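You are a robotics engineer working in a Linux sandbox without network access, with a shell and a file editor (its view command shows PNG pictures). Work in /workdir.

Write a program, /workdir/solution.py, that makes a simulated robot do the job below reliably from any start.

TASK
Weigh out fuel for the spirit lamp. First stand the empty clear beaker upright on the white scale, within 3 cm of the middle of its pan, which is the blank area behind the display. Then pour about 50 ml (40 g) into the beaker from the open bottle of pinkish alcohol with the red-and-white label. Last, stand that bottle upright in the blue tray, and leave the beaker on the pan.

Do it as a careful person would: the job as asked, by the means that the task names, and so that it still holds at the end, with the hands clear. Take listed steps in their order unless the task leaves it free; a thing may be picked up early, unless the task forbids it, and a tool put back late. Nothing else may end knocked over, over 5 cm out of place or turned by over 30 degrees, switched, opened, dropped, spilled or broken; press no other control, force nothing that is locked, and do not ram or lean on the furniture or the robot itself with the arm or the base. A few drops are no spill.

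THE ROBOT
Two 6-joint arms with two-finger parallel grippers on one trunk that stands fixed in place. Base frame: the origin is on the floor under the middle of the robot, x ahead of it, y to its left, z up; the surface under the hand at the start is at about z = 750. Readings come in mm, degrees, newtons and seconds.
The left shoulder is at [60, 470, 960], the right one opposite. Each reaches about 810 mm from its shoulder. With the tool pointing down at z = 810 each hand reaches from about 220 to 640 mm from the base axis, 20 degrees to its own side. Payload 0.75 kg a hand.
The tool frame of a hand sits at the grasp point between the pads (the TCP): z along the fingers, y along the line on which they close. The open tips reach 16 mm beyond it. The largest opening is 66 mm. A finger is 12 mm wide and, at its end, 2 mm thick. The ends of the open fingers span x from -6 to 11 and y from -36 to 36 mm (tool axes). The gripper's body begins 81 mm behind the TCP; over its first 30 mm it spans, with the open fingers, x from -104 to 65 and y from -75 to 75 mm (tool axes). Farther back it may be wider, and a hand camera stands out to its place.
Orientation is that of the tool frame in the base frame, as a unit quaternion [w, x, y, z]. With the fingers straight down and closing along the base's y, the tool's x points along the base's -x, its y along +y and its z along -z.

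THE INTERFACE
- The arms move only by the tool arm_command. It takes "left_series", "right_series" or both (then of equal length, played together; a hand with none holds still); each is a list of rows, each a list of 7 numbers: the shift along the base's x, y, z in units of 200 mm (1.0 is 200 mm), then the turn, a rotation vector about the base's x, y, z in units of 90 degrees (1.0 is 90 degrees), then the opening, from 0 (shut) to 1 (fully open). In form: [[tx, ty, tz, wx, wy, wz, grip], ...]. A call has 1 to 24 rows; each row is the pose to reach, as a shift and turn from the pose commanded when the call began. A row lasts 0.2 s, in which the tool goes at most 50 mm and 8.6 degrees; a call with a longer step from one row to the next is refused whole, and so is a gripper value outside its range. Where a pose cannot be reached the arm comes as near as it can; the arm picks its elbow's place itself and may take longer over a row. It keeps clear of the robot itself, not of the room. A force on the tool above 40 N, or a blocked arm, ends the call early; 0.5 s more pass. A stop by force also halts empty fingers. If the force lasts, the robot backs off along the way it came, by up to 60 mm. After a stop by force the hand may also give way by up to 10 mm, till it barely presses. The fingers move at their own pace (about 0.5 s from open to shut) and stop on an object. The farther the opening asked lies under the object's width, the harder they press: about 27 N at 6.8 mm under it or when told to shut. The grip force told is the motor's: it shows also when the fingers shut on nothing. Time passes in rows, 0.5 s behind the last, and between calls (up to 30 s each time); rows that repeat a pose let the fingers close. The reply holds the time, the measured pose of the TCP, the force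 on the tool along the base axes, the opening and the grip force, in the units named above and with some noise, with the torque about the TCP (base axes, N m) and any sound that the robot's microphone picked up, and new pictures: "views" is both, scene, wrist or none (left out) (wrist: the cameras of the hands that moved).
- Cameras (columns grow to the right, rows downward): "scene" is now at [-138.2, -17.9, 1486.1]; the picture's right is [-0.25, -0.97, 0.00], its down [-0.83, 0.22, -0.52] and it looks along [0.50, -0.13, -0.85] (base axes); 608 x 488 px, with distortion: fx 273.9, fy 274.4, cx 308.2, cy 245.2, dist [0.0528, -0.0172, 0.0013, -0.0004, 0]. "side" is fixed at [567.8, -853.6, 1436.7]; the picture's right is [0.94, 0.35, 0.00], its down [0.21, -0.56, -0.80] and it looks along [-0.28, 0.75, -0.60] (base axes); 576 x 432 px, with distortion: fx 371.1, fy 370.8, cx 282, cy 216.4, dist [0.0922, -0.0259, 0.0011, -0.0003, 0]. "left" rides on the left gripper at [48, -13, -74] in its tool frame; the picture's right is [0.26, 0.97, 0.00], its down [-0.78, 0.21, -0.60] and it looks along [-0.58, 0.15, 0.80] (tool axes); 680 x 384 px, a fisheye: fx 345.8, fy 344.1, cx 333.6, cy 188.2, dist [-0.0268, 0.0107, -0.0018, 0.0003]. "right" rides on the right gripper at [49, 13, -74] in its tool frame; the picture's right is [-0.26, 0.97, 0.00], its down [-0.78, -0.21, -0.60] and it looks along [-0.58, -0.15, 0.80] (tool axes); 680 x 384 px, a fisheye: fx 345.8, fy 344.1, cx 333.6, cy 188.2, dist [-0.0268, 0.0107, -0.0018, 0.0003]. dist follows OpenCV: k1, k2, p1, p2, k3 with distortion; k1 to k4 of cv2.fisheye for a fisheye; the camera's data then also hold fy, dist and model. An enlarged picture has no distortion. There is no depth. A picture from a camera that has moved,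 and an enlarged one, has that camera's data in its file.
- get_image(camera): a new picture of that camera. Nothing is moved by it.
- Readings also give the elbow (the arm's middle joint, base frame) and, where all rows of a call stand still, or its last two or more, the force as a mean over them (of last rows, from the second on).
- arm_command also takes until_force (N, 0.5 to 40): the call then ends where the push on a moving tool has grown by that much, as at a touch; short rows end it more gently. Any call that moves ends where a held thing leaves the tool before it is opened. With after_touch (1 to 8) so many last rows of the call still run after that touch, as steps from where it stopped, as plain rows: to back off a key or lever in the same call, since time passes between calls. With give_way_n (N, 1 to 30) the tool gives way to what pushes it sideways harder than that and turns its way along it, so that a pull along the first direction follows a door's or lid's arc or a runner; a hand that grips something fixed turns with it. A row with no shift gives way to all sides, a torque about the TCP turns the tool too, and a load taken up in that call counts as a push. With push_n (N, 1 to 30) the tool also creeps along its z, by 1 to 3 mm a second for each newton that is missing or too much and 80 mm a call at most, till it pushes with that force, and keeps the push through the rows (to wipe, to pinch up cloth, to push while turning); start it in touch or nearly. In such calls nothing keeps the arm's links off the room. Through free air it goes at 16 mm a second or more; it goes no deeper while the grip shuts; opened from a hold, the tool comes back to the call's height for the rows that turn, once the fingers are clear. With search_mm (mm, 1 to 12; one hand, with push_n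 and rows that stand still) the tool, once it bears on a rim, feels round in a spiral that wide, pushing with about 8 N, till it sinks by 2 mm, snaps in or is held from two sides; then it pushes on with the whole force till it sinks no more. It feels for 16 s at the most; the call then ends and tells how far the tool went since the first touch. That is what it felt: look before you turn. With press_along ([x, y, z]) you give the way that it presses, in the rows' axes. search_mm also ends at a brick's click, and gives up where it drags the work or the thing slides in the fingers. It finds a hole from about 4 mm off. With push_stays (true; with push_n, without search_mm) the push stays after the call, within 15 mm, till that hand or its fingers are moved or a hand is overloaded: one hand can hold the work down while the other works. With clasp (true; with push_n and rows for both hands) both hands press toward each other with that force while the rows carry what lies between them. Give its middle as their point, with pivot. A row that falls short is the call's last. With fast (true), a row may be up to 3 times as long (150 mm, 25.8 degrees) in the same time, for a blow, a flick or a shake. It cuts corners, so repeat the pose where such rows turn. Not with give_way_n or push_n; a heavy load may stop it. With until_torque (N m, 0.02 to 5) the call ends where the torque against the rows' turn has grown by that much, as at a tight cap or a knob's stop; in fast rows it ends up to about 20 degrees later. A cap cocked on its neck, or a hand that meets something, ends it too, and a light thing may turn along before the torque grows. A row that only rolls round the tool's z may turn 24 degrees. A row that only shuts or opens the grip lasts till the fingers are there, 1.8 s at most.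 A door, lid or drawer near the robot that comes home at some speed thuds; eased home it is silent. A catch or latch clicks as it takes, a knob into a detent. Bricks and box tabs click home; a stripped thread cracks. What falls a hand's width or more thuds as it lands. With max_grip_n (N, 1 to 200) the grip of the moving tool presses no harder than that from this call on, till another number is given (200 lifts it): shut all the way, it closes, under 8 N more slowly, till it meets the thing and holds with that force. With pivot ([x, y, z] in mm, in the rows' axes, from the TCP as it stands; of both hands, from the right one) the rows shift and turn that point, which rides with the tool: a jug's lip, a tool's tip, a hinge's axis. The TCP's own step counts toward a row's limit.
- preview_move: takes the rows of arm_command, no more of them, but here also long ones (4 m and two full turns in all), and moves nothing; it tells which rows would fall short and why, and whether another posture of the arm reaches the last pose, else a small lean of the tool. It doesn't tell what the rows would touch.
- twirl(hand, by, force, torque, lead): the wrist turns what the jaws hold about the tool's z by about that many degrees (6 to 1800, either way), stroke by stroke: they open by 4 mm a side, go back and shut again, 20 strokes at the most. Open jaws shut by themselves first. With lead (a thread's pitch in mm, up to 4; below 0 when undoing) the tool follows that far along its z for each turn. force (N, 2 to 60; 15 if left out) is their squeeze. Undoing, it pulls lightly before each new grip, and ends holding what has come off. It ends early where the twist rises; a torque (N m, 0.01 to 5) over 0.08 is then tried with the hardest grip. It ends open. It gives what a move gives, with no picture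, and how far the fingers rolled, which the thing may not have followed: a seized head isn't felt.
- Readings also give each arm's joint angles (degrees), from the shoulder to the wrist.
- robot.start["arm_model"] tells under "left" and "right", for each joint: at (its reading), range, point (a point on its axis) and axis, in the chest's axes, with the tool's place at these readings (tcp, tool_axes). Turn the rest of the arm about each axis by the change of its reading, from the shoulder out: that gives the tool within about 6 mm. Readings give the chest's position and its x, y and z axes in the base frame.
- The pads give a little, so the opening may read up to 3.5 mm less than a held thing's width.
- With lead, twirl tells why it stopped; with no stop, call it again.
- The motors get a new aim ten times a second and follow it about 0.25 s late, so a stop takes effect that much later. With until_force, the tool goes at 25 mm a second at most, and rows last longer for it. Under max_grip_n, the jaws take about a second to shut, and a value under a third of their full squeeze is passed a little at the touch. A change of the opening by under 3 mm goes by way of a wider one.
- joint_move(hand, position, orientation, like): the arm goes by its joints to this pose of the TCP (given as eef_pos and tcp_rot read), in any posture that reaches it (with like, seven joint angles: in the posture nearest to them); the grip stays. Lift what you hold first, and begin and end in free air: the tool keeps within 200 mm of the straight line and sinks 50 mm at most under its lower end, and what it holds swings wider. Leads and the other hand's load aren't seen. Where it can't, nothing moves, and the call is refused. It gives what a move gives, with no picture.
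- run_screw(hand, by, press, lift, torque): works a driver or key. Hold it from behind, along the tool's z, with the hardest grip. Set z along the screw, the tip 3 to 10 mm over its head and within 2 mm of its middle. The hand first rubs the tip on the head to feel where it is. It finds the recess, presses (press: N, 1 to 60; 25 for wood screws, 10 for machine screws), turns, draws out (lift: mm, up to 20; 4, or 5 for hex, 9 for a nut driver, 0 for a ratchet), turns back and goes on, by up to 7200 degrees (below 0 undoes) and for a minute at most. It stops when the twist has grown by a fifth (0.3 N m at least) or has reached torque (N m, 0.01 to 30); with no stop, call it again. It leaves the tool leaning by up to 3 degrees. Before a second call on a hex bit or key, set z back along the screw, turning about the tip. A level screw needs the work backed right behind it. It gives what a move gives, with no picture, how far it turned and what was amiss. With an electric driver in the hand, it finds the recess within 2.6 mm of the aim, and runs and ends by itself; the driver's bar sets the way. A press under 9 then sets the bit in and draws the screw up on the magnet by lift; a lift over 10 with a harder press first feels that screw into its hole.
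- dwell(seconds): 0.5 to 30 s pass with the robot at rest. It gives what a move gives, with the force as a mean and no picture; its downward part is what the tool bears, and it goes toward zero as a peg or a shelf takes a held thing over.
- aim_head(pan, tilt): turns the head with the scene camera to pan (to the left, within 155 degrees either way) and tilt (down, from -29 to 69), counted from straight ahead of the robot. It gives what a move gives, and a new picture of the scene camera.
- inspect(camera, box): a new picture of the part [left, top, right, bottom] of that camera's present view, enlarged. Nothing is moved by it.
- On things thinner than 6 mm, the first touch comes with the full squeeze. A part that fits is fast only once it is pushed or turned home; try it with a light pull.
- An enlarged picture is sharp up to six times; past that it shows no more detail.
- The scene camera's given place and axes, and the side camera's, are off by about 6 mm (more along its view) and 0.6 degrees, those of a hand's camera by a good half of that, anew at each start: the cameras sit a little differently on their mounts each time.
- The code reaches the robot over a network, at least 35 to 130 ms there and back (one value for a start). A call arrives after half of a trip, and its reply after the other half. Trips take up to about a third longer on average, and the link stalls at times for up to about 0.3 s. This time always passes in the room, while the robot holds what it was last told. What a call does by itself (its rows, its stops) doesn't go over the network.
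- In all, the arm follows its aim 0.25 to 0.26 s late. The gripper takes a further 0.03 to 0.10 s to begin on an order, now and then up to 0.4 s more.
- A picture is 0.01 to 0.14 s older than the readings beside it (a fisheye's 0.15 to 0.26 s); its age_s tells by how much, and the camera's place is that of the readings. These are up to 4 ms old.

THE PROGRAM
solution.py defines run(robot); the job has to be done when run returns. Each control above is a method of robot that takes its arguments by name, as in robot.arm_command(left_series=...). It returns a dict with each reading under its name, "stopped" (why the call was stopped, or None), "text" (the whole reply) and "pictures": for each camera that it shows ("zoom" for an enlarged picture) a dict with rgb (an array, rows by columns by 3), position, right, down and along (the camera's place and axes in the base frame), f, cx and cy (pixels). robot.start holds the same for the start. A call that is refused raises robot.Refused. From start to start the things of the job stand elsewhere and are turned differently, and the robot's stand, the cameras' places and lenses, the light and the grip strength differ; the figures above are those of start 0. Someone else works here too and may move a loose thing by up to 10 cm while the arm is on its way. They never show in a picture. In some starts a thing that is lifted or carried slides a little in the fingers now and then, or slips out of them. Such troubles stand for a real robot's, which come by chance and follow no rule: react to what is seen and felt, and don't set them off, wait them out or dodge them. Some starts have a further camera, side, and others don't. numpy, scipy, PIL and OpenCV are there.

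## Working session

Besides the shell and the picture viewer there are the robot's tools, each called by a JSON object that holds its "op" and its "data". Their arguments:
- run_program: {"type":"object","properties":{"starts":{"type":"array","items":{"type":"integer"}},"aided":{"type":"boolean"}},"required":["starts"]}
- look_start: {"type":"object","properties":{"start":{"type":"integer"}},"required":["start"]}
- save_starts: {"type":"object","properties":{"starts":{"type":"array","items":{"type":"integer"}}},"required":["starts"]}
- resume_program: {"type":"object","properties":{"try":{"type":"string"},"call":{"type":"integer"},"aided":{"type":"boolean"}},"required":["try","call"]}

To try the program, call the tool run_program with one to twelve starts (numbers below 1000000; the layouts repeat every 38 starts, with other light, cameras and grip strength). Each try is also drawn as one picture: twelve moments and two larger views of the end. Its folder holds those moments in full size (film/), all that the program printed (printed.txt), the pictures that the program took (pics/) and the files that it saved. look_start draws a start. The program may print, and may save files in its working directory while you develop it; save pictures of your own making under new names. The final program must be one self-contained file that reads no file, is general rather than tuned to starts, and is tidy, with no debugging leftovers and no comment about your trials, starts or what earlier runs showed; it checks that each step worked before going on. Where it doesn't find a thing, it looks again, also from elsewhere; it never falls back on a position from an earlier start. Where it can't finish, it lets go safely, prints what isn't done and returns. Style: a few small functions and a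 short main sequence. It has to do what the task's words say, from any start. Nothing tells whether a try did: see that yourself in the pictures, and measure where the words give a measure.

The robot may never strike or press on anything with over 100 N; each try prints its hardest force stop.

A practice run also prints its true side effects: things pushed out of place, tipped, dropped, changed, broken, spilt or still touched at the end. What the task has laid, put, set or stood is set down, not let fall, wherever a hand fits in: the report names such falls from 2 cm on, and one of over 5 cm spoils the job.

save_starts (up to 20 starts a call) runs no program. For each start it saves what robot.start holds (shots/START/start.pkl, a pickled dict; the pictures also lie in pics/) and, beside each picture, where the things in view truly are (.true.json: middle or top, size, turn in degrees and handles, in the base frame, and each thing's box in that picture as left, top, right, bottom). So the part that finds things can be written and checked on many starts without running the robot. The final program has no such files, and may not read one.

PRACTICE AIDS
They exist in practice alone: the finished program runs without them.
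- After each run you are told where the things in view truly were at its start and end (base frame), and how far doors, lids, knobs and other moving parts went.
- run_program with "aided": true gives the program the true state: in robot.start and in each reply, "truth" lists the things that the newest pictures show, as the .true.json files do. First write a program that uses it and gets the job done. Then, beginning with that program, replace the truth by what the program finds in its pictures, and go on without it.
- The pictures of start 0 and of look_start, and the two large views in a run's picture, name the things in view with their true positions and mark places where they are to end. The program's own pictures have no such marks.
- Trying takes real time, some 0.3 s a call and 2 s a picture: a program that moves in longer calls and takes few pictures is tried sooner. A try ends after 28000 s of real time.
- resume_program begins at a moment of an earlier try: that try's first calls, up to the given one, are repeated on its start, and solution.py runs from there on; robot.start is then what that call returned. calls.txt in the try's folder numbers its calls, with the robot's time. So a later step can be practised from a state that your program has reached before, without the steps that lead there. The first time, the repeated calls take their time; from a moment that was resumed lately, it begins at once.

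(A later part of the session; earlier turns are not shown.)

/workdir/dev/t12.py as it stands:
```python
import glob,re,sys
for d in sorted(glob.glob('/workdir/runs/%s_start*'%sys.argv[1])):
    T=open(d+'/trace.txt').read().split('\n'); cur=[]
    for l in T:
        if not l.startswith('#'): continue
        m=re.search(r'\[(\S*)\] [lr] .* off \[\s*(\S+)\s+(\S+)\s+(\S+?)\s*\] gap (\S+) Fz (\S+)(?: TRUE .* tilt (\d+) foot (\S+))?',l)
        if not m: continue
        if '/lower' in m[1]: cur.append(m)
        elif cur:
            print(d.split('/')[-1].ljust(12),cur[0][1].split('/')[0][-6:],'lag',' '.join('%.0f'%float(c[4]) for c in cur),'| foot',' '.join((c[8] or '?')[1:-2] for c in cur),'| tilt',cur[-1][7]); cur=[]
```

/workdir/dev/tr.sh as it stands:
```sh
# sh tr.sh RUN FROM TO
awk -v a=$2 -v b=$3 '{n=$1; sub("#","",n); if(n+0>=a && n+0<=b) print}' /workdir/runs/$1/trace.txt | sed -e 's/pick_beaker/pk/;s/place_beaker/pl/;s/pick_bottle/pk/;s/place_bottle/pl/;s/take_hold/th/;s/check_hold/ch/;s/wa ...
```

{"op": "run_program", "data": {"starts": [10,18,8,16,39,42,44,50,47,45,49,43], "aided": true}}

```text
start 10: the program ran to its end; ended at 202 s after 216 calls; force stops 0; side effects: none; picture: runs/014_start10/film.png
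truly, at the start (base frame, mm): water beaker middle [414.0, 122.0, 798.0], turned 110.0 degrees; kitchen scale pan top [418.0, -104.0, 768.0], turned -90.0 degrees; alcohol bottle middle [286.0, -245.0, 829.0], turned 52.0 degrees; finished tray top [519.0, -381.0, 754.0], turned -77.0 degrees; kitchen scale tare button middle [314.0, -159.0, 769.0], slid to -0.0 (shut 0.0, open 2.0); kitchen scale middle [400.0, -104.0, 759.0], turned -90.0 degrees; green mixing bowl middle [580.0, 6.0, 788.0], turned -90.0 degrees; blue job tray middle [519.0, -381.0, 765.0], turned -77.0 degrees
truly, at the end (base frame, mm): water beaker middle [419.0, -105.0, 816.0], turned 90.0 degrees; kitchen scale pan top [418.0, -104.0, 768.0], turned -90.0 degrees; alcohol bottle middle [519.0, -379.0, 833.0], turned 5.0 degrees; finished tray top [519.0, -381.0, 754.0], turned -77.0 degrees; yellow note middle [692.0, -582.0, 1027.0], turned -90.0 degrees; blue job tray middle [519.0, -381.0, 765.0], turned -77.0 degrees; white plastic dish middle [705.0, -564.0, 1067.0], turned -90.0 degrees; beige note middle [693.0, -697.0, 1012.0], turned -90.0 degrees; black phone middle [713.0, -430.0, 829.0], turned -46.0 degrees; grey phone stand middle [709.0, -541.0, 766.0], turned -96.0 degrees; cream note middle [685.0, -778.0, 1012.0], turned -90.0 degrees; bagged cast middle [751.0, -625.0, 796.0], turned 60.0 degrees; mint cast with wax rim middle [583.0, -787.0, 766.0], turned -88.0 degrees; yellow study cast middle [787.0, -680.0, 1074.0], turned -100.0 degrees; tooth case lid middle [700.0, -708.0, 780.0], turned to -0.0 degrees (shut 0.0, open 150.0); tooth case middle [700.0, -708.0, 772.0], turned -86.0 degrees
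truly, parts that move: kitchen scale tare button slides from 0 (shut) to 2 (open) mm: -0 at the start, -0 to -0 on the way, -0 at the end; articulator upper arm turns from 0 (shut) to 115 (open) degrees: -0 at the start, -0 to -0 on the way, -0 at the end; top bench drawer unit drawer slides from 0 (shut) to 495 (open) mm: 0 at the start, 0 to 0 on the way, 0 at the end; tooth case lid turns from 0 (shut) to 150 (open) degrees: -0 at the start, -0 to -0 on the way, -0 at the end
Done: 40 g poured.

start 18: the program ran to its end; ended at 174 s after 183 calls; force stops 0; side effects: none; picture: runs/014_start18/film.png
truly, at the start (base frame, mm): water beaker middle [376.0, 281.0, 798.0], turned 125.0 degrees; kitchen scale pan top [418.0, -8.0, 768.0], turned -90.0 degrees; alcohol bottle middle [354.0, -235.0, 829.0], turned 58.0 degrees; finished tray top [566.0, -212.0, 754.0], turned 71.0 degrees; kitchen scale tare button middle [314.0, -63.0, 769.0], slid to -0.0 (shut 0.0, open 2.0); kitchen scale middle [400.0, -8.0, 759.0], turned -90.0 degrees; blue job tray middle [566.0, -212.0, 765.0], turned 71.0 degrees; green mixing bowl middle [580.0, 102.0, 788.0], turned -90.0 degrees; plaster mixing spatula middle [633.0, -17.0, 755.0], turned -28.0 degrees
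truly, at the end (base frame, mm): water beaker middle [410.0, -14.0, 816.0], turned 101.0 degrees; kitchen scale pan top [418.0, -8.0, 768.0], turned -90.0 degrees; alcohol bottle middle [563.0, -209.0, 833.0], turned 56.0 degrees; finished tray top [566.0, -212.0, 754.0], turned 71.0 degrees; yellow note middle [692.0, -532.0, 1027.0], turned -90.0 degrees; white plastic dish middle [705.0, -514.0, 1067.0], turned -90.0 degrees; beige note middle [693.0, -647.0, 1012.0], turned -90.0 degrees; cream note middle [685.0, -728.0, 1012.0], turned -90.0 degrees; black phone middle [713.0, -380.0, 829.0], turned -46.0 degrees; mint cast with wax rim middle [583.0, -737.0, 766.0], turned -88.0 degrees; grey phone stand middle [709.0, -491.0, 766.0], turned -96.0 degrees; tooth case lid middle [700.0, -658.0, 780.0], turned to -0.0 degrees (shut 0.0, open 150.0); yellow study cast middle [787.0, -630.0, 1074.0], turned -100.0 degrees; tooth case middle [700.0, -658.0, 772.0], turned -86.0 degrees; grinding bur middle [665.0, -733.0, 786.0], turned 149.0 degrees; bagged cast middle [751.0, -575.0, 796.0], turned 60.0 degrees
truly, parts that move: kitchen scale tare button slides from 0 (shut) to 2 (open) mm: -0 at the start, -0 to -0 on the way, -0 at the end; top bench drawer unit drawer slides from 0 (shut) to 495 (open) mm: 0 at the start, 0 to 0 on the way, 0 at the end; articulator upper arm turns from 0 (shut) to 115 (open) degrees: -0 at the start, -0 to -0 on the way, -0 at the end; tooth case lid turns from 0 (shut) to 150 (open) degrees: -0 at the start, -0 to -0 on the way, -0 at the end
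Done: 40 g poured.

start 8: the program ran to its end; ended at 160 s after 177 calls; force stops 0; side effects: none; picture: runs/014_start8/film.png
truly, at the start (base frame, mm): water beaker middle [302.0, 200.0, 798.0], turned -120.0 degrees; kitchen scale pan top [418.0, -54.0, 768.0], turned -90.0 degrees; alcohol bottle middle [419.0, -326.0, 829.0], turned 3.0 degrees; finished tray top [563.0, -241.0, 754.0], turned -86.0 degrees; kitchen scale tare button middle [314.0, -109.0, 769.0], slid to -0.0 (shut 0.0, open 2.0); kitchen scale middle [400.0, -54.0, 759.0], turned -90.0 degrees; blue job tray middle [563.0, -241.0, 765.0], turned -86.0 degrees; plaster mixing spatula middle [633.0, -63.0, 755.0], turned -28.0 degrees; green mixing bowl middle [580.0, 56.0, 788.0], turned -90.0 degrees
truly, at the end (base frame, mm): water beaker middle [422.0, -54.0, 816.0], turned -126.0 degrees; kitchen scale pan top [418.0, -54.0, 768.0], turned -90.0 degrees; alcohol bottle middle [561.0, -240.0, 833.0], turned 22.0 degrees; finished tray top [563.0, -241.0, 754.0], turned -86.0 degrees; yellow note middle [692.0, -582.0, 1027.0], turned -90.0 degrees; white plastic dish middle [705.0, -564.0, 1067.0], turned -90.0 degrees; beige note middle [693.0, -697.0, 1012.0], turned -90.0 degrees; black phone middle [713.0, -430.0, 829.0], turned -46.0 degrees; grey phone stand middle [708.0, -541.0, 766.0], turned -96.0 degrees; cream note middle [685.0, -778.0, 1012.0], turned -90.0 degrees; blue job tray middle [563.0, -241.0, 765.0], turned -86.0 degrees; mint cast with wax rim middle [582.0, -788.0, 766.0], turned -88.0 degrees; bagged cast middle [751.0, -625.0, 796.0], turned 60.0 degrees; tooth case lid middle [700.0, -708.0, 780.0], turned to -0.0 degrees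 (shut 0.0, open 150.0); yellow study cast middle [787.0, -680.0, 1074.0], turned -100.0 degrees; tooth case middle [700.0, -708.0, 772.0], turned -86.0 degrees
truly, parts that move: kitchen scale tare button slides from 0 (shut) to 2 (open) mm: -0 at the start, -0 to -0 on the way, -0 at the end; second bench drawer unit drawer slides from 0 (shut) to 495 (open) mm: 0 at the start, 0 to 0 on the way, 0 at the end; articulator upper arm turns from 0 (shut) to 115 (open) degrees: -0 at the start, -0 to -0 on the way, -0 at the end; tooth case lid turns from 0 (shut) to 150 (open) degrees: -0 at the start, -0 to -0 on the way, -0 at the end
Done: 39 g poured.

start 16: the program ran to its end; ended at 209 s after 208 calls; force stops 0; side effects: none; picture: runs/014_start16/film.png
truly, at the start (base frame, mm): water beaker middle [428.0, 250.0, 798.0], turned -66.0 degrees; kitchen scale pan top [468.0, -44.0, 768.0], turned -90.0 degrees; alcohol bottle middle [349.0, -183.0, 829.0], turned 54.0 degrees; finished tray top [529.0, -342.0, 754.0], turned 1.0 degrees; kitchen scale tare button middle [364.0, -99.0, 769.0], slid to -0.0 (shut 0.0, open 2.0); kitchen scale middle [450.0, -44.0, 759.0], turned -90.0 degrees; green mixing bowl middle [630.0, 66.0, 788.0], turned -90.0 degrees; blue job tray middle [529.0, -342.0, 765.0], turned 1.0 degrees; plaster mixing spatula middle [683.0, -53.0, 755.0], turned -28.0 degrees
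truly, at the end (base frame, mm): water beaker middle [467.0, -40.0, 816.0], turned -105.0 degrees; kitchen scale pan top [468.0, -44.0, 768.0], turned -90.0 degrees; alcohol bottle middle [525.0, -337.0, 833.0], turned 44.0 degrees; finished tray top [529.0, -342.0, 754.0], turned 1.0 degrees; blue job tray middle [529.0, -342.0, 765.0], turned 1.0 degrees; yellow note middle [742.0, -582.0, 1027.0], turned -90.0 degrees; white plastic dish middle [755.0, -564.0, 1067.0], turned -90.0 degrees; beige note middle [743.0, -697.0, 1012.0], turned -90.0 degrees; black phone middle [763.0, -430.0, 829.0], turned -46.0 degrees; grey phone stand middle [758.0, -541.0, 766.0], turned -96.0 degrees; cream note middle [735.0, -778.0, 1012.0], turned -90.0 degrees; mint cast with wax rim middle [632.0, -788.0, 766.0], turned -88.0 degrees
truly, parts that move: kitchen scale tare button slides from 0 (shut) to 2 (open) mm: -0 at the start, -0 to -0 on the way, -0 at the end; articulator upper arm turns from 0 (shut) to 115 (open) degrees: -0 at the start, -0 to -0 on the way, -0 at the end; top bench drawer unit drawer slides from 0 (shut) to 495 (open) mm: 0 at the start, 0 to 0 on the way, 0 at the end; second bench drawer unit drawer slides from 0 (shut) to 495 (open) mm: 0 at the start, 0 to 0 on the way, 0 at the end
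Done: 40 g poured.

start 39: the program ran to its end; ended at 158 s after 174 calls; force stops 0; side effects: none; picture: runs/014_start39/film.png
truly, at the start (base frame, mm): water beaker middle [402.0, 96.0, 798.0], turned -18.0 degrees; kitchen scale pan top [418.0, -113.0, 768.0], turned -90.0 degrees; alcohol bottle middle [348.0, -409.0, 829.0], turned -84.0 degrees; finished tray top [552.0, -448.0, 754.0], turned -54.0 degrees; kitchen scale middle [400.0, -113.0, 759.0], turned -90.0 degrees; kitchen scale tare button middle [314.0, -168.0, 769.0], slid to -0.0 (shut 0.0, open 2.0); green mixing bowl middle [580.0, -3.0, 788.0], turned -90.0 degrees; blue job tray middle [552.0, -448.0, 765.0], turned -54.0 degrees; plaster mixing spatula middle [633.0, -122.0, 755.0], turned -28.0 degrees
truly, at the end (base frame, mm): water beaker middle [417.0, -113.0, 816.0], turned -34.0 degrees; kitchen scale pan top [418.0, -113.0, 768.0], turned -90.0 degrees; alcohol bottle middle [552.0, -445.0, 833.0], turned -112.0 degrees; finished tray top [552.0, -448.0, 754.0], turned -54.0 degrees; blue job tray middle [552.0, -448.0, 765.0], turned -54.0 degrees; yellow note middle [692.0, -632.0, 1027.0], turned -90.0 degrees; white plastic dish middle [705.0, -614.0, 1067.0], turned -90.0 degrees; black phone middle [713.0, -480.0, 829.0], turned -46.0 degrees; beige note middle [693.0, -747.0, 1012.0], turned -90.0 degrees; grey phone stand middle [709.0, -591.0, 766.0], turned -96.0 degrees; kitchen scale tare button middle [314.0, -168.0, 769.0], slid to -0.0 (shut 0.0, open 2.0); cream note middle [685.0, -828.0, 1012.0], turned -90.0 degrees; bagged cast middle [751.0, -675.0, 796.0], turned 60.0 degrees; yellow study cast middle [787.0, -730.0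, 1074.0], turned -100.0 degrees; pair of casts in bite middle [796.0, -536.0, 780.0], turned -14.0 degrees; bagged cast middle [743.0, -684.0, 765.0], turned -70.0 degrees
truly, parts that move: kitchen scale tare button slides from 0 (shut) to 2 (open) mm: -0 at the start, -0 to -0 on the way, -0 at the end; articulator upper arm turns from 0 (shut) to 115 (open) degrees: -0 at the start, -0 to -0 on the way, -0 at the end; top bench drawer unit drawer slides from 0 (shut) to 495 (open) mm: 0 at the start, 0 to 0 on the way, 0 at the end; tooth case lid turns from 0 (shut) to 150 (open) degrees: -0 at the start, -0 to -0 on the way, -0 at the end
Done: 40 g poured.

start 42: the program ran to its end; ended at 167 s after 179 calls; force stops 0; side effects: none; picture: runs/014_start42/film.png
truly, at the start (base frame, mm): water beaker middle [311.0, 178.0, 798.0], turned 9.0 degrees; kitchen scale pan top [368.0, 2.0, 768.0], turned -90.0 degrees; alcohol bottle middle [240.0, -212.0, 829.0], turned 137.0 degrees; finished tray top [437.0, -324.0, 754.0], turned -80.0 degrees; kitchen scale tare button middle [264.0, -53.0, 769.0], slid to -0.0 (shut 0.0, open 2.0); kitchen scale middle [350.0, 2.0, 759.0], turned -90.0 degrees; green mixing bowl middle [530.0, 112.0, 788.0], turned -90.0 degrees; blue job tray middle [437.0, -324.0, 765.0], turned -80.0 degrees; plaster mixing spatula middle [583.0, -7.0, 755.0], turned -28.0 degrees; articulator upper arm middle [651.0, 162.0, 804.0], turned to -0.0 degrees (shut 0.0, open 115.0); brass hinge articulator middle [665.0, 162.0, 785.0], turned -90.0 degrees
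truly, at the end (base frame, mm): water beaker middle [368.0, 1.0, 816.0], turned 3.0 degrees; kitchen scale pan top [368.0, 2.0, 768.0], turned -90.0 degrees; alcohol bottle middle [438.0, -322.0, 833.0], turned 72.0 degrees; finished tray top [437.0, -324.0, 754.0], turned -80.0 degrees; yellow note middle [642.0, -632.0, 1027.0], turned -90.0 degrees; white plastic dish middle [655.0, -614.0, 1067.0], turned -90.0 degrees; black phone middle [663.0, -480.0, 829.0], turned -46.0 degrees; blue job tray middle [437.0, -324.0, 765.0], turned -80.0 degrees; beige note middle [643.0, -747.0, 1012.0], turned -90.0 degrees; grey phone stand middle [659.0, -591.0, 766.0], turned -96.0 degrees; cream note middle [635.0, -828.0, 1012.0], turned -90.0 degrees; bagged cast middle [701.0, -675.0, 796.0], turned 60.0 degrees; yellow study cast middle [737.0, -730.0, 1074.0], turned -100.0 degrees; pair of casts in bite middle [746.0, -536.0, 780.0], turned -14.0 degrees; bagged cast middle [693.0, -684.0, 765.0], turned -70.0 degrees; pink wax wad middle [733.0, -591.0, 760.0], turned -105.0 degrees
truly, parts that move: kitchen scale tare button slides from 0 (shut) to 2 (open) mm: -0 at the start, -0 to -0 on the way, -0 at the end; articulator upper arm turns from 0 (shut) to 115 (open) degrees: -0 at the start, -0 to -0 on the way, -0 at the end; tooth case lid turns from 0 (shut) to 150 (open) degrees: -0 at the start, -0 to -0 on the way, -0 at the end
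Done: 40 g poured.

start 44: the program ran to its end; ended at 160 s after 178 calls; force stops 0; side effects: none; picture: runs/014_start44/film.png
truly, at the start (base frame, mm): water beaker middle [406.0, 188.0, 798.0], turned -169.0 degrees; kitchen scale pan top [368.0, -11.0, 768.0], turned -90.0 degrees; alcohol bottle middle [334.0, -189.0, 829.0], turned -121.0 degrees; finished tray top [570.0, -299.0, 754.0], turned -100.0 degrees; kitchen scale tare button middle [264.0, -66.0, 769.0], slid to -0.0 (shut 0.0, open 2.0); kitchen scale middle [350.0, -11.0, 759.0], turned -90.0 degrees; green mixing bowl middle [530.0, 99.0, 788.0], turned -90.0 degrees; plaster mixing spatula middle [583.0, -20.0, 755.0], turned -28.0 degrees; blue job tray middle [570.0, -299.0, 765.0], turned -100.0 degrees
truly, at the end (base frame, mm): water beaker middle [367.0, -9.0, 816.0], turned 179.0 degrees; kitchen scale pan top [368.0, -11.0, 768.0], turned -90.0 degrees; alcohol bottle middle [572.0, -300.0, 833.0], turned -126.0 degrees; finished tray top [570.0, -299.0, 754.0], turned -100.0 degrees; yellow note middle [642.0, -632.0, 1027.0], turned -90.0 degrees; white plastic dish middle [655.0, -614.0, 1067.0], turned -90.0 degrees; black phone middle [663.0, -480.0, 829.0], turned -46.0 degrees; beige note middle [643.0, -747.0, 1012.0], turned -90.0 degrees; grey phone stand middle [659.0, -591.0, 766.0], turned -96.0 degrees; cream note middle [635.0, -828.0, 1012.0], turned -90.0 degrees; blue job tray middle [570.0, -299.0, 765.0], turned -100.0 degrees; yellow study cast middle [737.0, -730.0, 1074.0], turned -100.0 degrees; bagged cast middle [701.0, -675.0, 796.0], turned 60.0 degrees; tooth case lid middle [650.0, -758.0, 780.0], turned to -0.0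 degrees (shut 0.0, open 150.0); bagged cast middle [693.0, -684.0, 765.0], turned -70.0 degrees; pair of casts in bite middle [746.0, -536.0, 780.0], turned -14.0 degrees
truly, parts that move: kitchen scale tare button slides from 0 (shut) to 2 (open) mm: -0 at the start, -0 to -0 on the way, -0 at the end; articulator upper arm turns from 0 (shut) to 115 (open) degrees: -0 at the start, -0 to -0 on the way, -0 at the end; tooth case lid turns from 0 (shut) to 150 (open) degrees: -0 at the start, -0 to -0 on the way, -0 at the end
Done: 40 g poured.

start 50: the program ran to its end; ended at 228 s after 234 calls; force stops 0; side effects: none; picture: runs/014_start50/film.png
truly, at the start (base frame, mm): water beaker middle [418.0, 180.0, 798.0], turned 106.0 degrees; kitchen scale pan top [418.0, -97.0, 768.0], turned -90.0 degrees; alcohol bottle middle [322.0, -346.0, 829.0], turned 130.0 degrees; finished tray top [577.0, -355.0, 754.0], turned -76.0 degrees; kitchen scale tare button middle [314.0, -152.0, 769.0], slid to -0.0 (shut 0.0, open 2.0); kitchen scale middle [400.0, -97.0, 759.0], turned -90.0 degrees; green mixing bowl middle [580.0, 13.0, 788.0], turned -90.0 degrees
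truly, at the end (base frame, mm): water beaker middle [419.0, -99.0, 816.0], turned 64.0 degrees; kitchen scale pan top [418.0, -97.0, 768.0], turned -90.0 degrees; alcohol bottle middle [580.0, -354.0, 833.0], turned 107.0 degrees; finished tray top [577.0, -355.0, 754.0], turned -76.0 degrees; yellow note middle [692.0, -582.0, 1027.0], turned -90.0 degrees; white plastic dish middle [705.0, -564.0, 1067.0], turned -90.0 degrees; blue job tray middle [577.0, -355.0, 765.0], turned -76.0 degrees; beige note middle [693.0, -697.0, 1012.0], turned -90.0 degrees; black phone middle [713.0, -430.0, 829.0], turned -46.0 degrees; grey phone stand middle [708.0, -541.0, 766.0], turned -96.0 degrees; cream note middle [685.0, -778.0, 1012.0], turned -90.0 degrees; bagged cast middle [751.0, -625.0, 796.0], turned 60.0 degrees; yellow study cast middle [787.0, -680.0, 1074.0], turned -100.0 degrees; mint cast with wax rim middle [582.0, -788.0, 766.0], turned -88.0 degrees; tooth case lid middle [700.0, -708.0, 780.0], turned to -0.0 degrees (shut 0.0, open 150.0); kitchen scale tare button middle [314.0, -152.0, 769.0], slid to -0.0 (shut 0.0, open 2.0)
truly, parts that move: kitchen scale tare button slides from 0 (shut) to 2 (open) mm: -0 at the start, -0 to -0 on the way, -0 at the end; top bench drawer unit drawer slides from 0 (shut) to 495 (open) mm: 0 at the start, 0 to 0 on the way, 0 at the end; articulator upper arm turns from 0 (shut) to 115 (open) degrees: -0 at the start, -0 to -0 on the way, -0 at the end; tooth case lid turns from 0 (shut) to 150 (open) degrees: -0 at the start, -0 to -0 on the way, -0 at the end
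the beaker is not where the left hand expects it
Done: 39 g poured.

start 47: the program ran to its end; ended at 222 s after 228 calls; force stops 0; side effects: none; picture: runs/014_start47/film.png
truly, at the start (base frame, mm): water beaker middle [475.0, 140.0, 798.0], turned 80.0 degrees; kitchen scale pan top [418.0, -138.0, 768.0], turned -90.0 degrees; alcohol bottle middle [348.0, -354.0, 829.0], turned -65.0 degrees; finished tray top [540.0, -373.0, 754.0], turned 171.0 degrees; kitchen scale tare button middle [314.0, -193.0, 769.0], slid to -0.0 (shut 0.0, open 2.0); kitchen scale middle [400.0, -138.0, 759.0], turned -90.0 degrees; blue job tray middle [540.0, -373.0, 765.0], turned 171.0 degrees; plaster mixing spatula middle [633.0, -147.0, 755.0], turned -28.0 degrees; green mixing bowl middle [580.0, -28.0, 788.0], turned -90.0 degrees; black phone middle [713.0, -480.0, 829.0], turned -46.0 degrees
truly, at the end (base frame, mm): water beaker middle [420.0, -138.0, 816.0], turned 48.0 degrees; kitchen scale pan top [418.0, -138.0, 768.0], turned -90.0 degrees; alcohol bottle middle [539.0, -371.0, 833.0], turned -73.0 degrees; finished tray top [540.0, -373.0, 754.0], turned 171.0 degrees; yellow note middle [692.0, -632.0, 1027.0], turned -90.0 degrees; white plastic dish middle [705.0, -614.0, 1067.0], turned -90.0 degrees; blue job tray middle [540.0, -373.0, 765.0], turned 171.0 degrees; black phone middle [713.0, -480.0, 829.0], turned -46.0 degrees; beige note middle [693.0, -747.0, 1012.0], turned -90.0 degrees; grey phone stand middle [708.0, -591.0, 766.0], turned -96.0 degrees; kitchen scale tare button middle [314.0, -193.0, 769.0], slid to -0.0 (shut 0.0, open 2.0); cream note middle [685.0, -828.0, 1012.0], turned -90.0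 degrees; bagged cast middle [751.0, -675.0, 796.0], turned 60.0 degrees; yellow study cast middle [787.0, -730.0, 1074.0], turned -100.0 degrees; tooth case lid middle [700.0, -758.0, 780.0], turned to -0.0 degrees (shut 0.0, open 150.0); mint cast with wax rim middle [582.0, -838.0, 766.0], turned -88.0 degrees
truly, parts that move: kitchen scale tare button slides from 0 (shut) to 2 (open) mm: -0 at the start, -0 to -0 on the way, -0 at the end; articulator upper arm turns from 0 (shut) to 115 (open) degrees: -0 at the start, -0 to -0 on the way, -0 at the end; top bench drawer unit drawer slides from 0 (shut) to 495 (open) mm: 0 at the start, 0 to 0 on the way, 0 at the end; tooth case lid turns from 0 (shut) to 150 (open) degrees: -0 at the start, -0 to -0 on the way, -0 at the end
the beaker is not where the left hand expects it
Done: 39 g poured.

start 45: the program ran to its end; ended at 221 s after 216 calls; force stops 0; side effects: none; picture: runs/014_start45/film.png
truly, at the start (base frame, mm): water beaker middle [488.0, 109.0, 798.0], turned 130.0 degrees; kitchen scale pan top [468.0, -91.0, 768.0], turned -90.0 degrees; alcohol bottle middle [343.0, -286.0, 829.0], turned -74.0 degrees; finished tray top [603.0, -403.0, 754.0], turned 179.0 degrees; kitchen scale tare button middle [364.0, -146.0, 769.0], slid to -0.0 (shut 0.0, open 2.0); kitchen scale middle [450.0, -91.0, 759.0], turned -90.0 degrees; blue job tray middle [603.0, -403.0, 765.0], turned 179.0 degrees; green mixing bowl middle [630.0, 19.0, 788.0], turned -90.0 degrees; plaster mixing spatula middle [683.0, -100.0, 755.0], turned -28.0 degrees
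truly, at the end (base frame, mm): water beaker middle [477.0, -92.0, 816.0], turned 99.0 degrees; kitchen scale pan top [468.0, -91.0, 768.0], turned -90.0 degrees; alcohol bottle middle [606.0, -402.0, 833.0], turned -86.0 degrees; finished tray top [603.0, -403.0, 754.0], turned 178.0 degrees; yellow note middle [742.0, -582.0, 1027.0], turned -90.0 degrees; blue job tray middle [603.0, -403.0, 765.0], turned 178.0 degrees; white plastic dish middle [755.0, -564.0, 1067.0], turned -90.0 degrees; beige note middle [743.0, -697.0, 1012.0], turned -90.0 degrees; black phone middle [763.0, -430.0, 829.0], turned -46.0 degrees; cream note middle [735.0, -778.0, 1012.0], turned -90.0 degrees; mint cast with wax rim middle [633.0, -787.0, 766.0], turned -88.0 degrees; grey phone stand middle [759.0, -541.0, 766.0], turned -96.0 degrees; kitchen scale tare button middle [364.0, -146.0, 769.0], slid to -0.0 (shut 0.0, open 2.0)
truly, parts that move: kitchen scale tare button slides from 0 (shut) to 2 (open) mm: -0 at the start, -0 to -0 on the way, -0 at the end; articulator upper arm turns from 0 (shut) to 115 (open) degrees: -0 at the start, -0 to -0 on the way, -0 at the end; top bench drawer unit drawer slides from 0 (shut) to 495 (open) mm: 0 at the start, 0 to 0 on the way, 0 at the end; second bench drawer unit drawer slides from 0 (shut) to 495 (open) mm: 0 at the start, 0 to 0 on the way, 0 at the end; tooth case lid turns from 0 (shut) to 150 (open) degrees: -0 at the start, -0 to -0 on the way, -0 at the end
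Done: 39 g poured.

start 49: the program ran to its end; ended at 287 s after 297 calls; force stops 0; side effects: none; picture: runs/014_start49/film.png
truly, at the start (base frame, mm): water beaker middle [428.0, 161.0, 798.0], turned -157.0 degrees; kitchen scale pan top [468.0, -101.0, 768.0], turned -90.0 degrees; alcohol bottle middle [381.0, -291.0, 829.0], turned -66.0 degrees; finished tray top [578.0, -418.0, 754.0], turned 67.0 degrees; kitchen scale tare button middle [364.0, -156.0, 769.0], slid to -0.0 (shut 0.0, open 2.0); kitchen scale middle [450.0, -101.0, 759.0], turned -90.0 degrees; green mixing bowl middle [630.0, 9.0, 788.0], turned -90.0 degrees
truly, at the end (base frame, mm): water beaker middle [470.0, -94.0, 816.0], turned 161.0 degrees; kitchen scale pan top [468.0, -101.0, 768.0], turned -90.0 degrees; alcohol bottle middle [574.0, -418.0, 833.0], turned -59.0 degrees; finished tray top [578.0, -418.0, 754.0], turned 67.0 degrees; blue job tray middle [578.0, -418.0, 765.0], turned 67.0 degrees; yellow note middle [742.0, -582.0, 1027.0], turned -90.0 degrees; white plastic dish middle [755.0, -564.0, 1067.0], turned -90.0 degrees; beige note middle [743.0, -697.0, 1012.0], turned -90.0 degrees; black phone middle [763.0, -430.0, 829.0], turned -46.0 degrees; cream note middle [735.0, -778.0, 1012.0], turned -90.0 degrees; grey phone stand middle [759.0, -541.0, 766.0], turned -96.0 degrees; mint cast with wax rim middle [633.0, -787.0, 766.0], turned -88.0 degrees; tooth case lid middle [750.0, -708.0, 780.0], turned to -0.0 degrees (shut 0.0, open 150.0); kitchen scale tare button middle [364.0, -156.0, 769.0], slid to -0.0 (shut 0.0, open 2.0); tooth case middle [750.0, -708.0, 772.0], turned -86.0 degrees; bagged cast middle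 [801.0, -625.0, 796.0], turned 60.0 degrees
truly, parts that move: kitchen scale tare button slides from 0 (shut) to 2 (open) mm: -0 at the start, -0 to -0 on the way, -0 at the end; top bench drawer unit drawer slides from 0 (shut) to 495 (open) mm: 0 at the start, 0 to 0 on the way, 0 at the end; articulator upper arm turns from 0 (shut) to 115 (open) degrees: -0 at the start, -0 to -0 on the way, -0 at the end; second bench drawer unit drawer slides from 0 (shut) to 495 (open) mm: 0 at the start, 0 to 0 on the way, 0 at the end; tooth case lid turns from 0 (shut) to 150 (open) degrees: -0 at the start, -0 to -0 on the way, -0 at the end; tooth case lid turns from 0 (shut) to 150 (open) degrees: -0 at the start, -0 to -0 on the way, -0 at the end; tooth case lid turns from 0 (shut) to 150 (open) degrees: -0 at the start, -0 to -0 on the way, -0 at the end
the beaker is not where the left hand expects it
Done: 38 g poured.

start 43: the program ran to its end; ended at 187 s after 199 calls; force stops 0; side effects: none; picture: runs/014_start43/film.png
truly, at the start (base frame, mm): water beaker middle [378.0, 315.0, 798.0], turned 165.0 degrees; kitchen scale pan top [468.0, 66.0, 768.0], turned -90.0 degrees; alcohol bottle middle [312.0, -108.0, 829.0], turned 163.0 degrees; finished tray top [528.0, -224.0, 754.0], turned -172.0 degrees; kitchen scale tare button middle [364.0, 11.0, 769.0], slid to -0.0 (shut 0.0, open 2.0); kitchen scale middle [450.0, 66.0, 759.0], turned -90.0 degrees; blue job tray middle [528.0, -224.0, 765.0], turned -172.0 degrees
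truly, at the end (base frame, mm): water beaker middle [467.0, 68.0, 816.0], turned 148.0 degrees; kitchen scale pan top [468.0, 66.0, 768.0], turned -90.0 degrees; alcohol bottle middle [527.0, -223.0, 833.0], turned 161.0 degrees; finished tray top [528.0, -224.0, 754.0], turned -172.0 degrees; yellow note middle [742.0, -582.0, 1027.0], turned -90.0 degrees; white plastic dish middle [755.0, -564.0, 1067.0], turned -90.0 degrees; beige note middle [743.0, -697.0, 1012.0], turned -90.0 degrees; black phone middle [763.0, -430.0, 829.0], turned -46.0 degrees; blue job tray middle [528.0, -224.0, 765.0], turned -172.0 degrees; cream note middle [735.0, -778.0, 1012.0], turned -90.0 degrees; grey phone stand middle [759.0, -541.0, 766.0], turned -96.0 degrees; mint cast with wax rim middle [633.0, -787.0, 766.0], turned -88.0 degrees; tooth case lid middle [750.0, -708.0, 780.0], turned to -0.0 degrees (shut 0.0, open 150.0)
truly, parts that move: kitchen scale tare button slides from 0 (shut) to 2 (open) mm: -0 at the start, -0 to -0 on the way, -0 at the end; top bench drawer unit drawer slides from 0 (shut) to 495 (open) mm: 0 at the start, 0 to 0 on the way, 0 at the end; articulator upper arm turns from 0 (shut) to 115 (open) degrees: -0 at the start, -0 to -0 on the way, -0 at the end; second bench drawer unit drawer slides from 0 (shut) to 495 (open) mm: 0 at the start, 0 to 0 on the way, 0 at the end; tooth case lid turns from 0 (shut) to 150 (open) degrees: -0 at the start, -0 to -0 on the way, -0 at the end
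the beaker is not where the left hand expects it
Done: 39 g poured.
```

```bash
cd /workdir/dev; python3 sm.py 014 | cut -c1-260; python3 t12.py 014 | awk '{print $1,$2,"foot",$(NF-6),$(NF-5),$(NF-4),$(NF-3),"tilt",$NF}' | paste - - - ; grep grams ../runs/014_start49/trace.txt | awk '{printf "%s ",$3}'; echo;  grep grams ../runs/014_start8/trace.txt | awk '{printf "%s ",$3}'
```

```text
== 014_start8 #170 155.3 | bea-look .70 .55 .47 bea-held .43 sca-unm .93 bot-unm .76 bot-look .61 .62 .52 bot-held .37 bot-watch .58 .64 .57 tra-unm .94
    #177 PRINT Done: 39 g poured.
== 014_start10 #209 196.8 | bea-look .80 .67 .63 .65 .57 .55 bea-held .50 sca-unm .96 bot-unm .83 bot-look .60 .55 .53 bot-held .37 bot-watch .59 .51 .51 tra-unm .96
    #216 PRINT Done: 40 g poured.
== 014_start16 #201 204.3 | bea-look .62 .64 .60 .59 .54 .51 bea-held .42 sca-unm .90 bot-unm .79 bot-look .63 .57 .53 bot-held .39 bot-watch .58 .58 .57 tra-unm .90
    #208 PRINT Done: 40 g poured.
== 014_start18 #176 169.5 | bea-look .64 .52 .58 bea-held .46 sca-unm .90 bot-unm .75 bot-look .61 .60 .56 bot-held .40 bot-watch .59 .66 .61 tra-unm .88
    #183 PRINT Done: 40 g poured.
== 014_start39 #167 153.9 | bea-look .63 .61 .61 bea-held .47 sca-unm .89 bot-unm .76 bot-look .58 .59 .58 bot-held .44 bot-watch .61 .46 .56 tra-unm .94
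    #174 PRINT Done: 40 g poured.
== 014_start42 #172 162.0 | bea-look .57 .50 .52 bea-held .41 sca-unm .92 bot-unm .75 bot-look .62 .58 .56 bot-held .41 bot-watch .60 .59 .53 tra-unm .92
    #179 PRINT Done: 40 g poured.
== 014_start43 #192 182.1 | bea-look .67 .13 .14 .68 .65 .64 bea-held .53 sca-unm .96 bot-unm .77 bot-look .43 .55 .52 bot-held .37 bot-watch .57 .68 .62 tra-unm .89
    #14 MOVED pick_beaker/close_in/move water beaker [378, 315, 798] [425, 265, 798] tilt 0
    #16 PRINT the beaker is not where the left hand expects it
    #199 PRINT Done: 39 g poured.
== 014_start44 #171 155.0 | bea-look .75 .73 .70 bea-held .55 sca-unm .95 bot-unm .80 bot-look .47 .63 .60 bot-held .43 bot-watch .65 .71 .66 tra-unm .94
    #178 PRINT Done: 40 g poured.
== 014_start45 #207 213.6 | bea-look .71 .66 .58 .59 .55 .57 bea-held .49 sca-unm .96 bot-unm .73 bot-look .53 .61 .58 bot-held .40 bot-watch .58 .51 .57 tra-unm .92
    #216 PRINT Done: 39 g poured.
== 014_start47 #221 216.2 | bea-look .76 .12 .12 .68 .65 .67 .63 .59 .58 bea-held .49 sca-unm .92 bot-unm .79 bot-look .61 .62 .62 bot-held .44 bot-watch .64 .56 .62 tra-unm .90
    #14 MOVED pick_beaker/close_in/move water beaker [475, 140, 798] [422, 140, 798] tilt 0
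    #16 PRINT the beaker is not where the left hand expects it
    #228 PRINT Done: 39 g poured.
== 014_start49 #290 282.4 | bea-look .73 .09 .09 .69 .67 .65 .62 .53 .49 bea-held .48 sca-unm 1.01 bot-unm .76 bot-look .50 .61 .61 .51 .65 .59 bot-held .46 bot-watch .59 .47 .51 .54 .52 tra-unm .89
    #14 MOVED pick_beaker/close_in/move water beaker [428, 161, 798] [442, 247, 798] tilt 0
    #17 PRINT the beaker is not where the left hand expects it
    #297 PRINT Done: 38 g poured.
== 014_start50 #227 223.4 | bea-look .64 .11 .10 .61 .62 .62 .54 .47 .49 bea-held .41 sca-unm .93 bot-unm .76 bot-look .61 .59 .55 bot-held .40 bot-watch .63 .59 .65 tra-unm .97
    #14 MOVED pick_beaker/close_in/move water beaker [418, 180, 798] [401, 249, 798] tilt 0
    #16 PRINT the beaker is not where the left hand expects it
    #234 PRINT Done: 39 g poured.
014_start10 beaker foot 50 49 49 49 tilt 2	014_start10 beaker foot 74 70 68 67 tilt 2	014_start10 bottle foot 54 54 54 54 tilt 0
014_start16 beaker foot 50 49 49 50 tilt 1	014_start16 beaker foot 70 70 67 67 tilt 4	014_start16 bottle foot 54 54 54 54 tilt 1
014_start18 beaker foot 76 70 69 67 tilt 2	014_start18 bottle foot 54 54 54 54 tilt 1	014_start39 beaker foot 74 72 70 67 tilt 2
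014_start39 bottle foot 56 53 54 54 tilt 0	014_start42 beaker foot 73 73 69 67 tilt 3	014_start42 bottle foot 55 53 54 54 tilt 1
014_start43 beaker foot 76 76 71 68 tilt 2	014_start43 bottle foot 54 54 54 54 tilt 0	014_start44 beaker foot 77 74 73 68 tilt 1
014_start44 bottle foot 56 54 54 54 tilt 1	014_start45 beaker foot 50 49 49 50 tilt 1	014_start45 beaker foot 72 72 67 66 tilt 4
014_start45 bottle foot 56 54 54 54 tilt 1	014_start47 beaker foot 50 49 49 49 tilt 2	014_start47 beaker foot 74 71 69 67 tilt 3
014_start47 bottle foot 55 54 54 53 tilt 1	014_start49 beaker foot 50 50 50 50 tilt 0	014_start49 beaker foot 71 70 68 67 tilt 3
014_start49 bottle foot 55 54 54 54 tilt 1	014_start49 bottle foot 55 54 54 53 tilt 2	014_start50 beaker foot 50 50 50 50 tilt 0
014_start50 beaker foot 73 71 69 67 tilt 3	014_start50 bottle foot 54 54 54 54 tilt 0	014_start8 beaker foot 73 69 73 67 tilt 4
014_start8 bottle foot 55 54 54 54 tilt 0		
0 0 0 0 0 0 0 0 305 30 30 30 30 30 30 30 30 30 30 30 30 30 30 30 30 30 30 30 30 30 33 38 41 45 50 54 58 62 65 67 69 68 68 68 68 
0 0 0 0 0 0 0 274 30 30 30 30 30 30 30 30 30 30 30 30 30 30 30 30 30 34 38 43 47 51 55 58 61 64 66 68 70 69 69 69 
```

View /workdir/runs/014_start49/film.png

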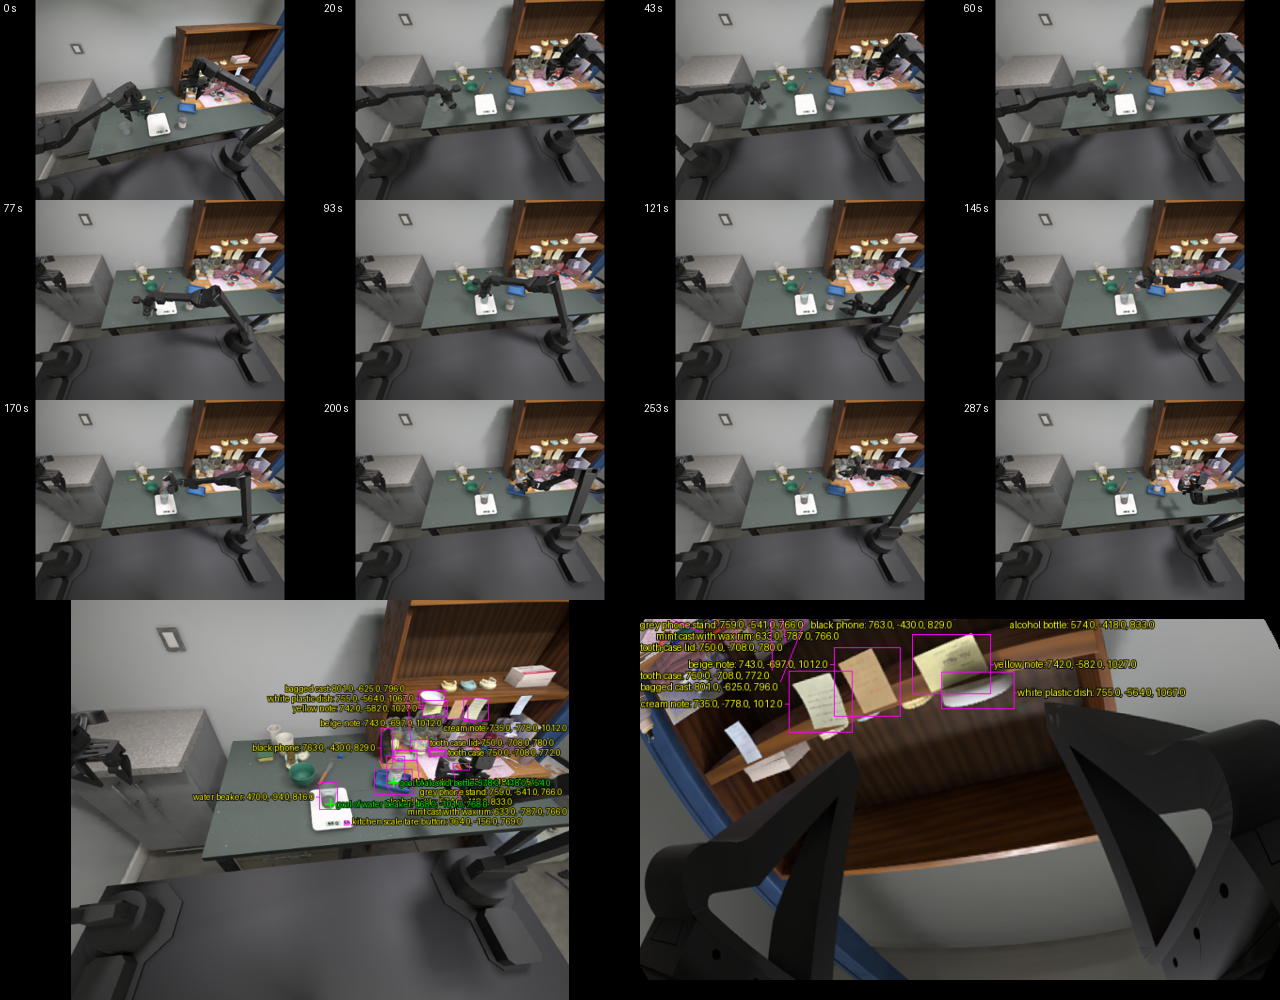

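```bash
cd /workdir/dev; grep -n "let_go/park" ../runs/014_start49/trace.txt | cut -c1-60; sh tr.sh 014_start49 222 250 | grep -v "lower"
```

```text
3:#1 2.8 [withdraw/let_go/park] l [329.8, 469.0, 1110.1] off
4:#2 4.3 [withdraw/let_go/park] r [329.1, -469.8, 1110.2] of
25:#21 25.4 [withdraw/let_go/park] l [331.2, 469.1, 1109.7] 
59:#55 63.0 [place_beaker/let_go/park] l [330.6, 468.3, 1109
102:#97 101.5 [place_beaker/let_go/park] r [331.2, -468.8, 1
237:#232 216.6 [place_bottle/let_go/park] r [423.2, -501.9, 
298:#290 282.4 [place_bottle/let_go/park] r [423.8, -501.7, 
#229 210.1 [pl/let_go/set_grip] r [563.8, -393.8, 827.2] off [ 1.3 -0.5 1.4] gap 66.1 Fz 4.4 TRUE [574, -415, 833] tilt 0 foot 754.0 
#230 212.4 [pl/let_go/move] r [513.4, -434.2, 875.2] off [-0.1 -0.5 -0.1] gap 66.1 Fz -8.9 TRUE [574, -415, 833] tilt 0 foot 754.0 
#231 214.0 [pl/let_go/move] r [512.3, -434.3, 1021.6] off [-1.2 -0.6 1.6] gap 66.1 Fz -9.0 TRUE [574, -415, 833] tilt 0 foot 754.0 
#232 216.6 [pl/let_go/park] r [423.2, -501.9, 1009.5] off [-90.3 -68.2 -10.5] gap 66.1 Fz -9.0 TRUE [574, -415, 833] tilt 0 foot 754.0 
#233 fit pl/locate/spot bottle 0.72 [ 580.4 -417. 748.8] tilt 0.0 err [ 6.4 -2. -5.2]
#234 fit pl/locate/spot bottle 0.78 [ 578.9 -416.3 749.9] tilt 0.0 err [ 4.9 -1.3 -4.1]
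#235 fit locate/spot scale 1.07 [465.6 -98.7 767.7] tilt 0.0 err [-2.4 2.3 -0.3]
#236 fit locate/spot beaker 0.73 [465. -91.7 771.3] tilt 0.0 err [-5. 2.3 2.8]
#237 grams 68
#238 fit locate/spot tray 0.76 [ 556.6 -405.7 747.1] tilt 0.0 err [-21.4 12.3 -6.9]
#239 fit locate/spot tray 0.75 [ 584.3 -417.8 746.5] tilt 0.0 err [ 6.3 0.2 -7.5]
#240 fit locate/spot tray 0.77 [ 556. -405.4 747.9] tilt 0.0 err [-22. 12.6 -6.1]
#241 fit locate/spot bottle 0.78 [ 578.7 -416. 750. ] tilt 0.0 err [ 4.7 -1. -4. ]
#242 fit pk/locate/spot bottle 0.78 [ 578.6 -416. 750.1] tilt 0.0 err [ 4.6 -1. -3.9]
#243 [pk/bottle_approach/can_follow] every row is in reach 
#244 [pk/bottle_approach/can_follow] every row is in reach 
#245 227.2 [pk/move] r [495.5, -449.2, 1002.8] off [ 0.7 -0.9 2.8] gap 66.1 Fz 0.4 TRUE [574, -415, 833] tilt 0 foot 754.0 
#246 fit pk/unmoved/locate/spot bottle 0.76 [ 578.6 -416. 750.1] tilt 0.0 err [ 4.6 -1. -3.9]
#247 230.2 [pk/move] r [497.1, -450.3, 840.7] off [ 2.3 -2. 0.7] gap 66.1 Fz 8.4 TRUE [574, -415, 833] tilt 0 foot 754.0 
#248 fit pk/close_in/look bottle 0.51 [ 565.4 -393.6 754.1] tilt 3.5 err [-11.1 25.6 -0.1]
#249 232.7 [pk/close_in/move] r [511.6, -409.8, 831.7] off [-0.1 -0.5 3.3] gap 66.1 Fz 5.6 TRUE [574, -415, 833] tilt 0 foot 754.0 
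#250 fit pk/close_in/look bottle 0.65 [ 570.6 -392.2 760.3] tilt 3.8 err [-6.4 27. 6.1]
```

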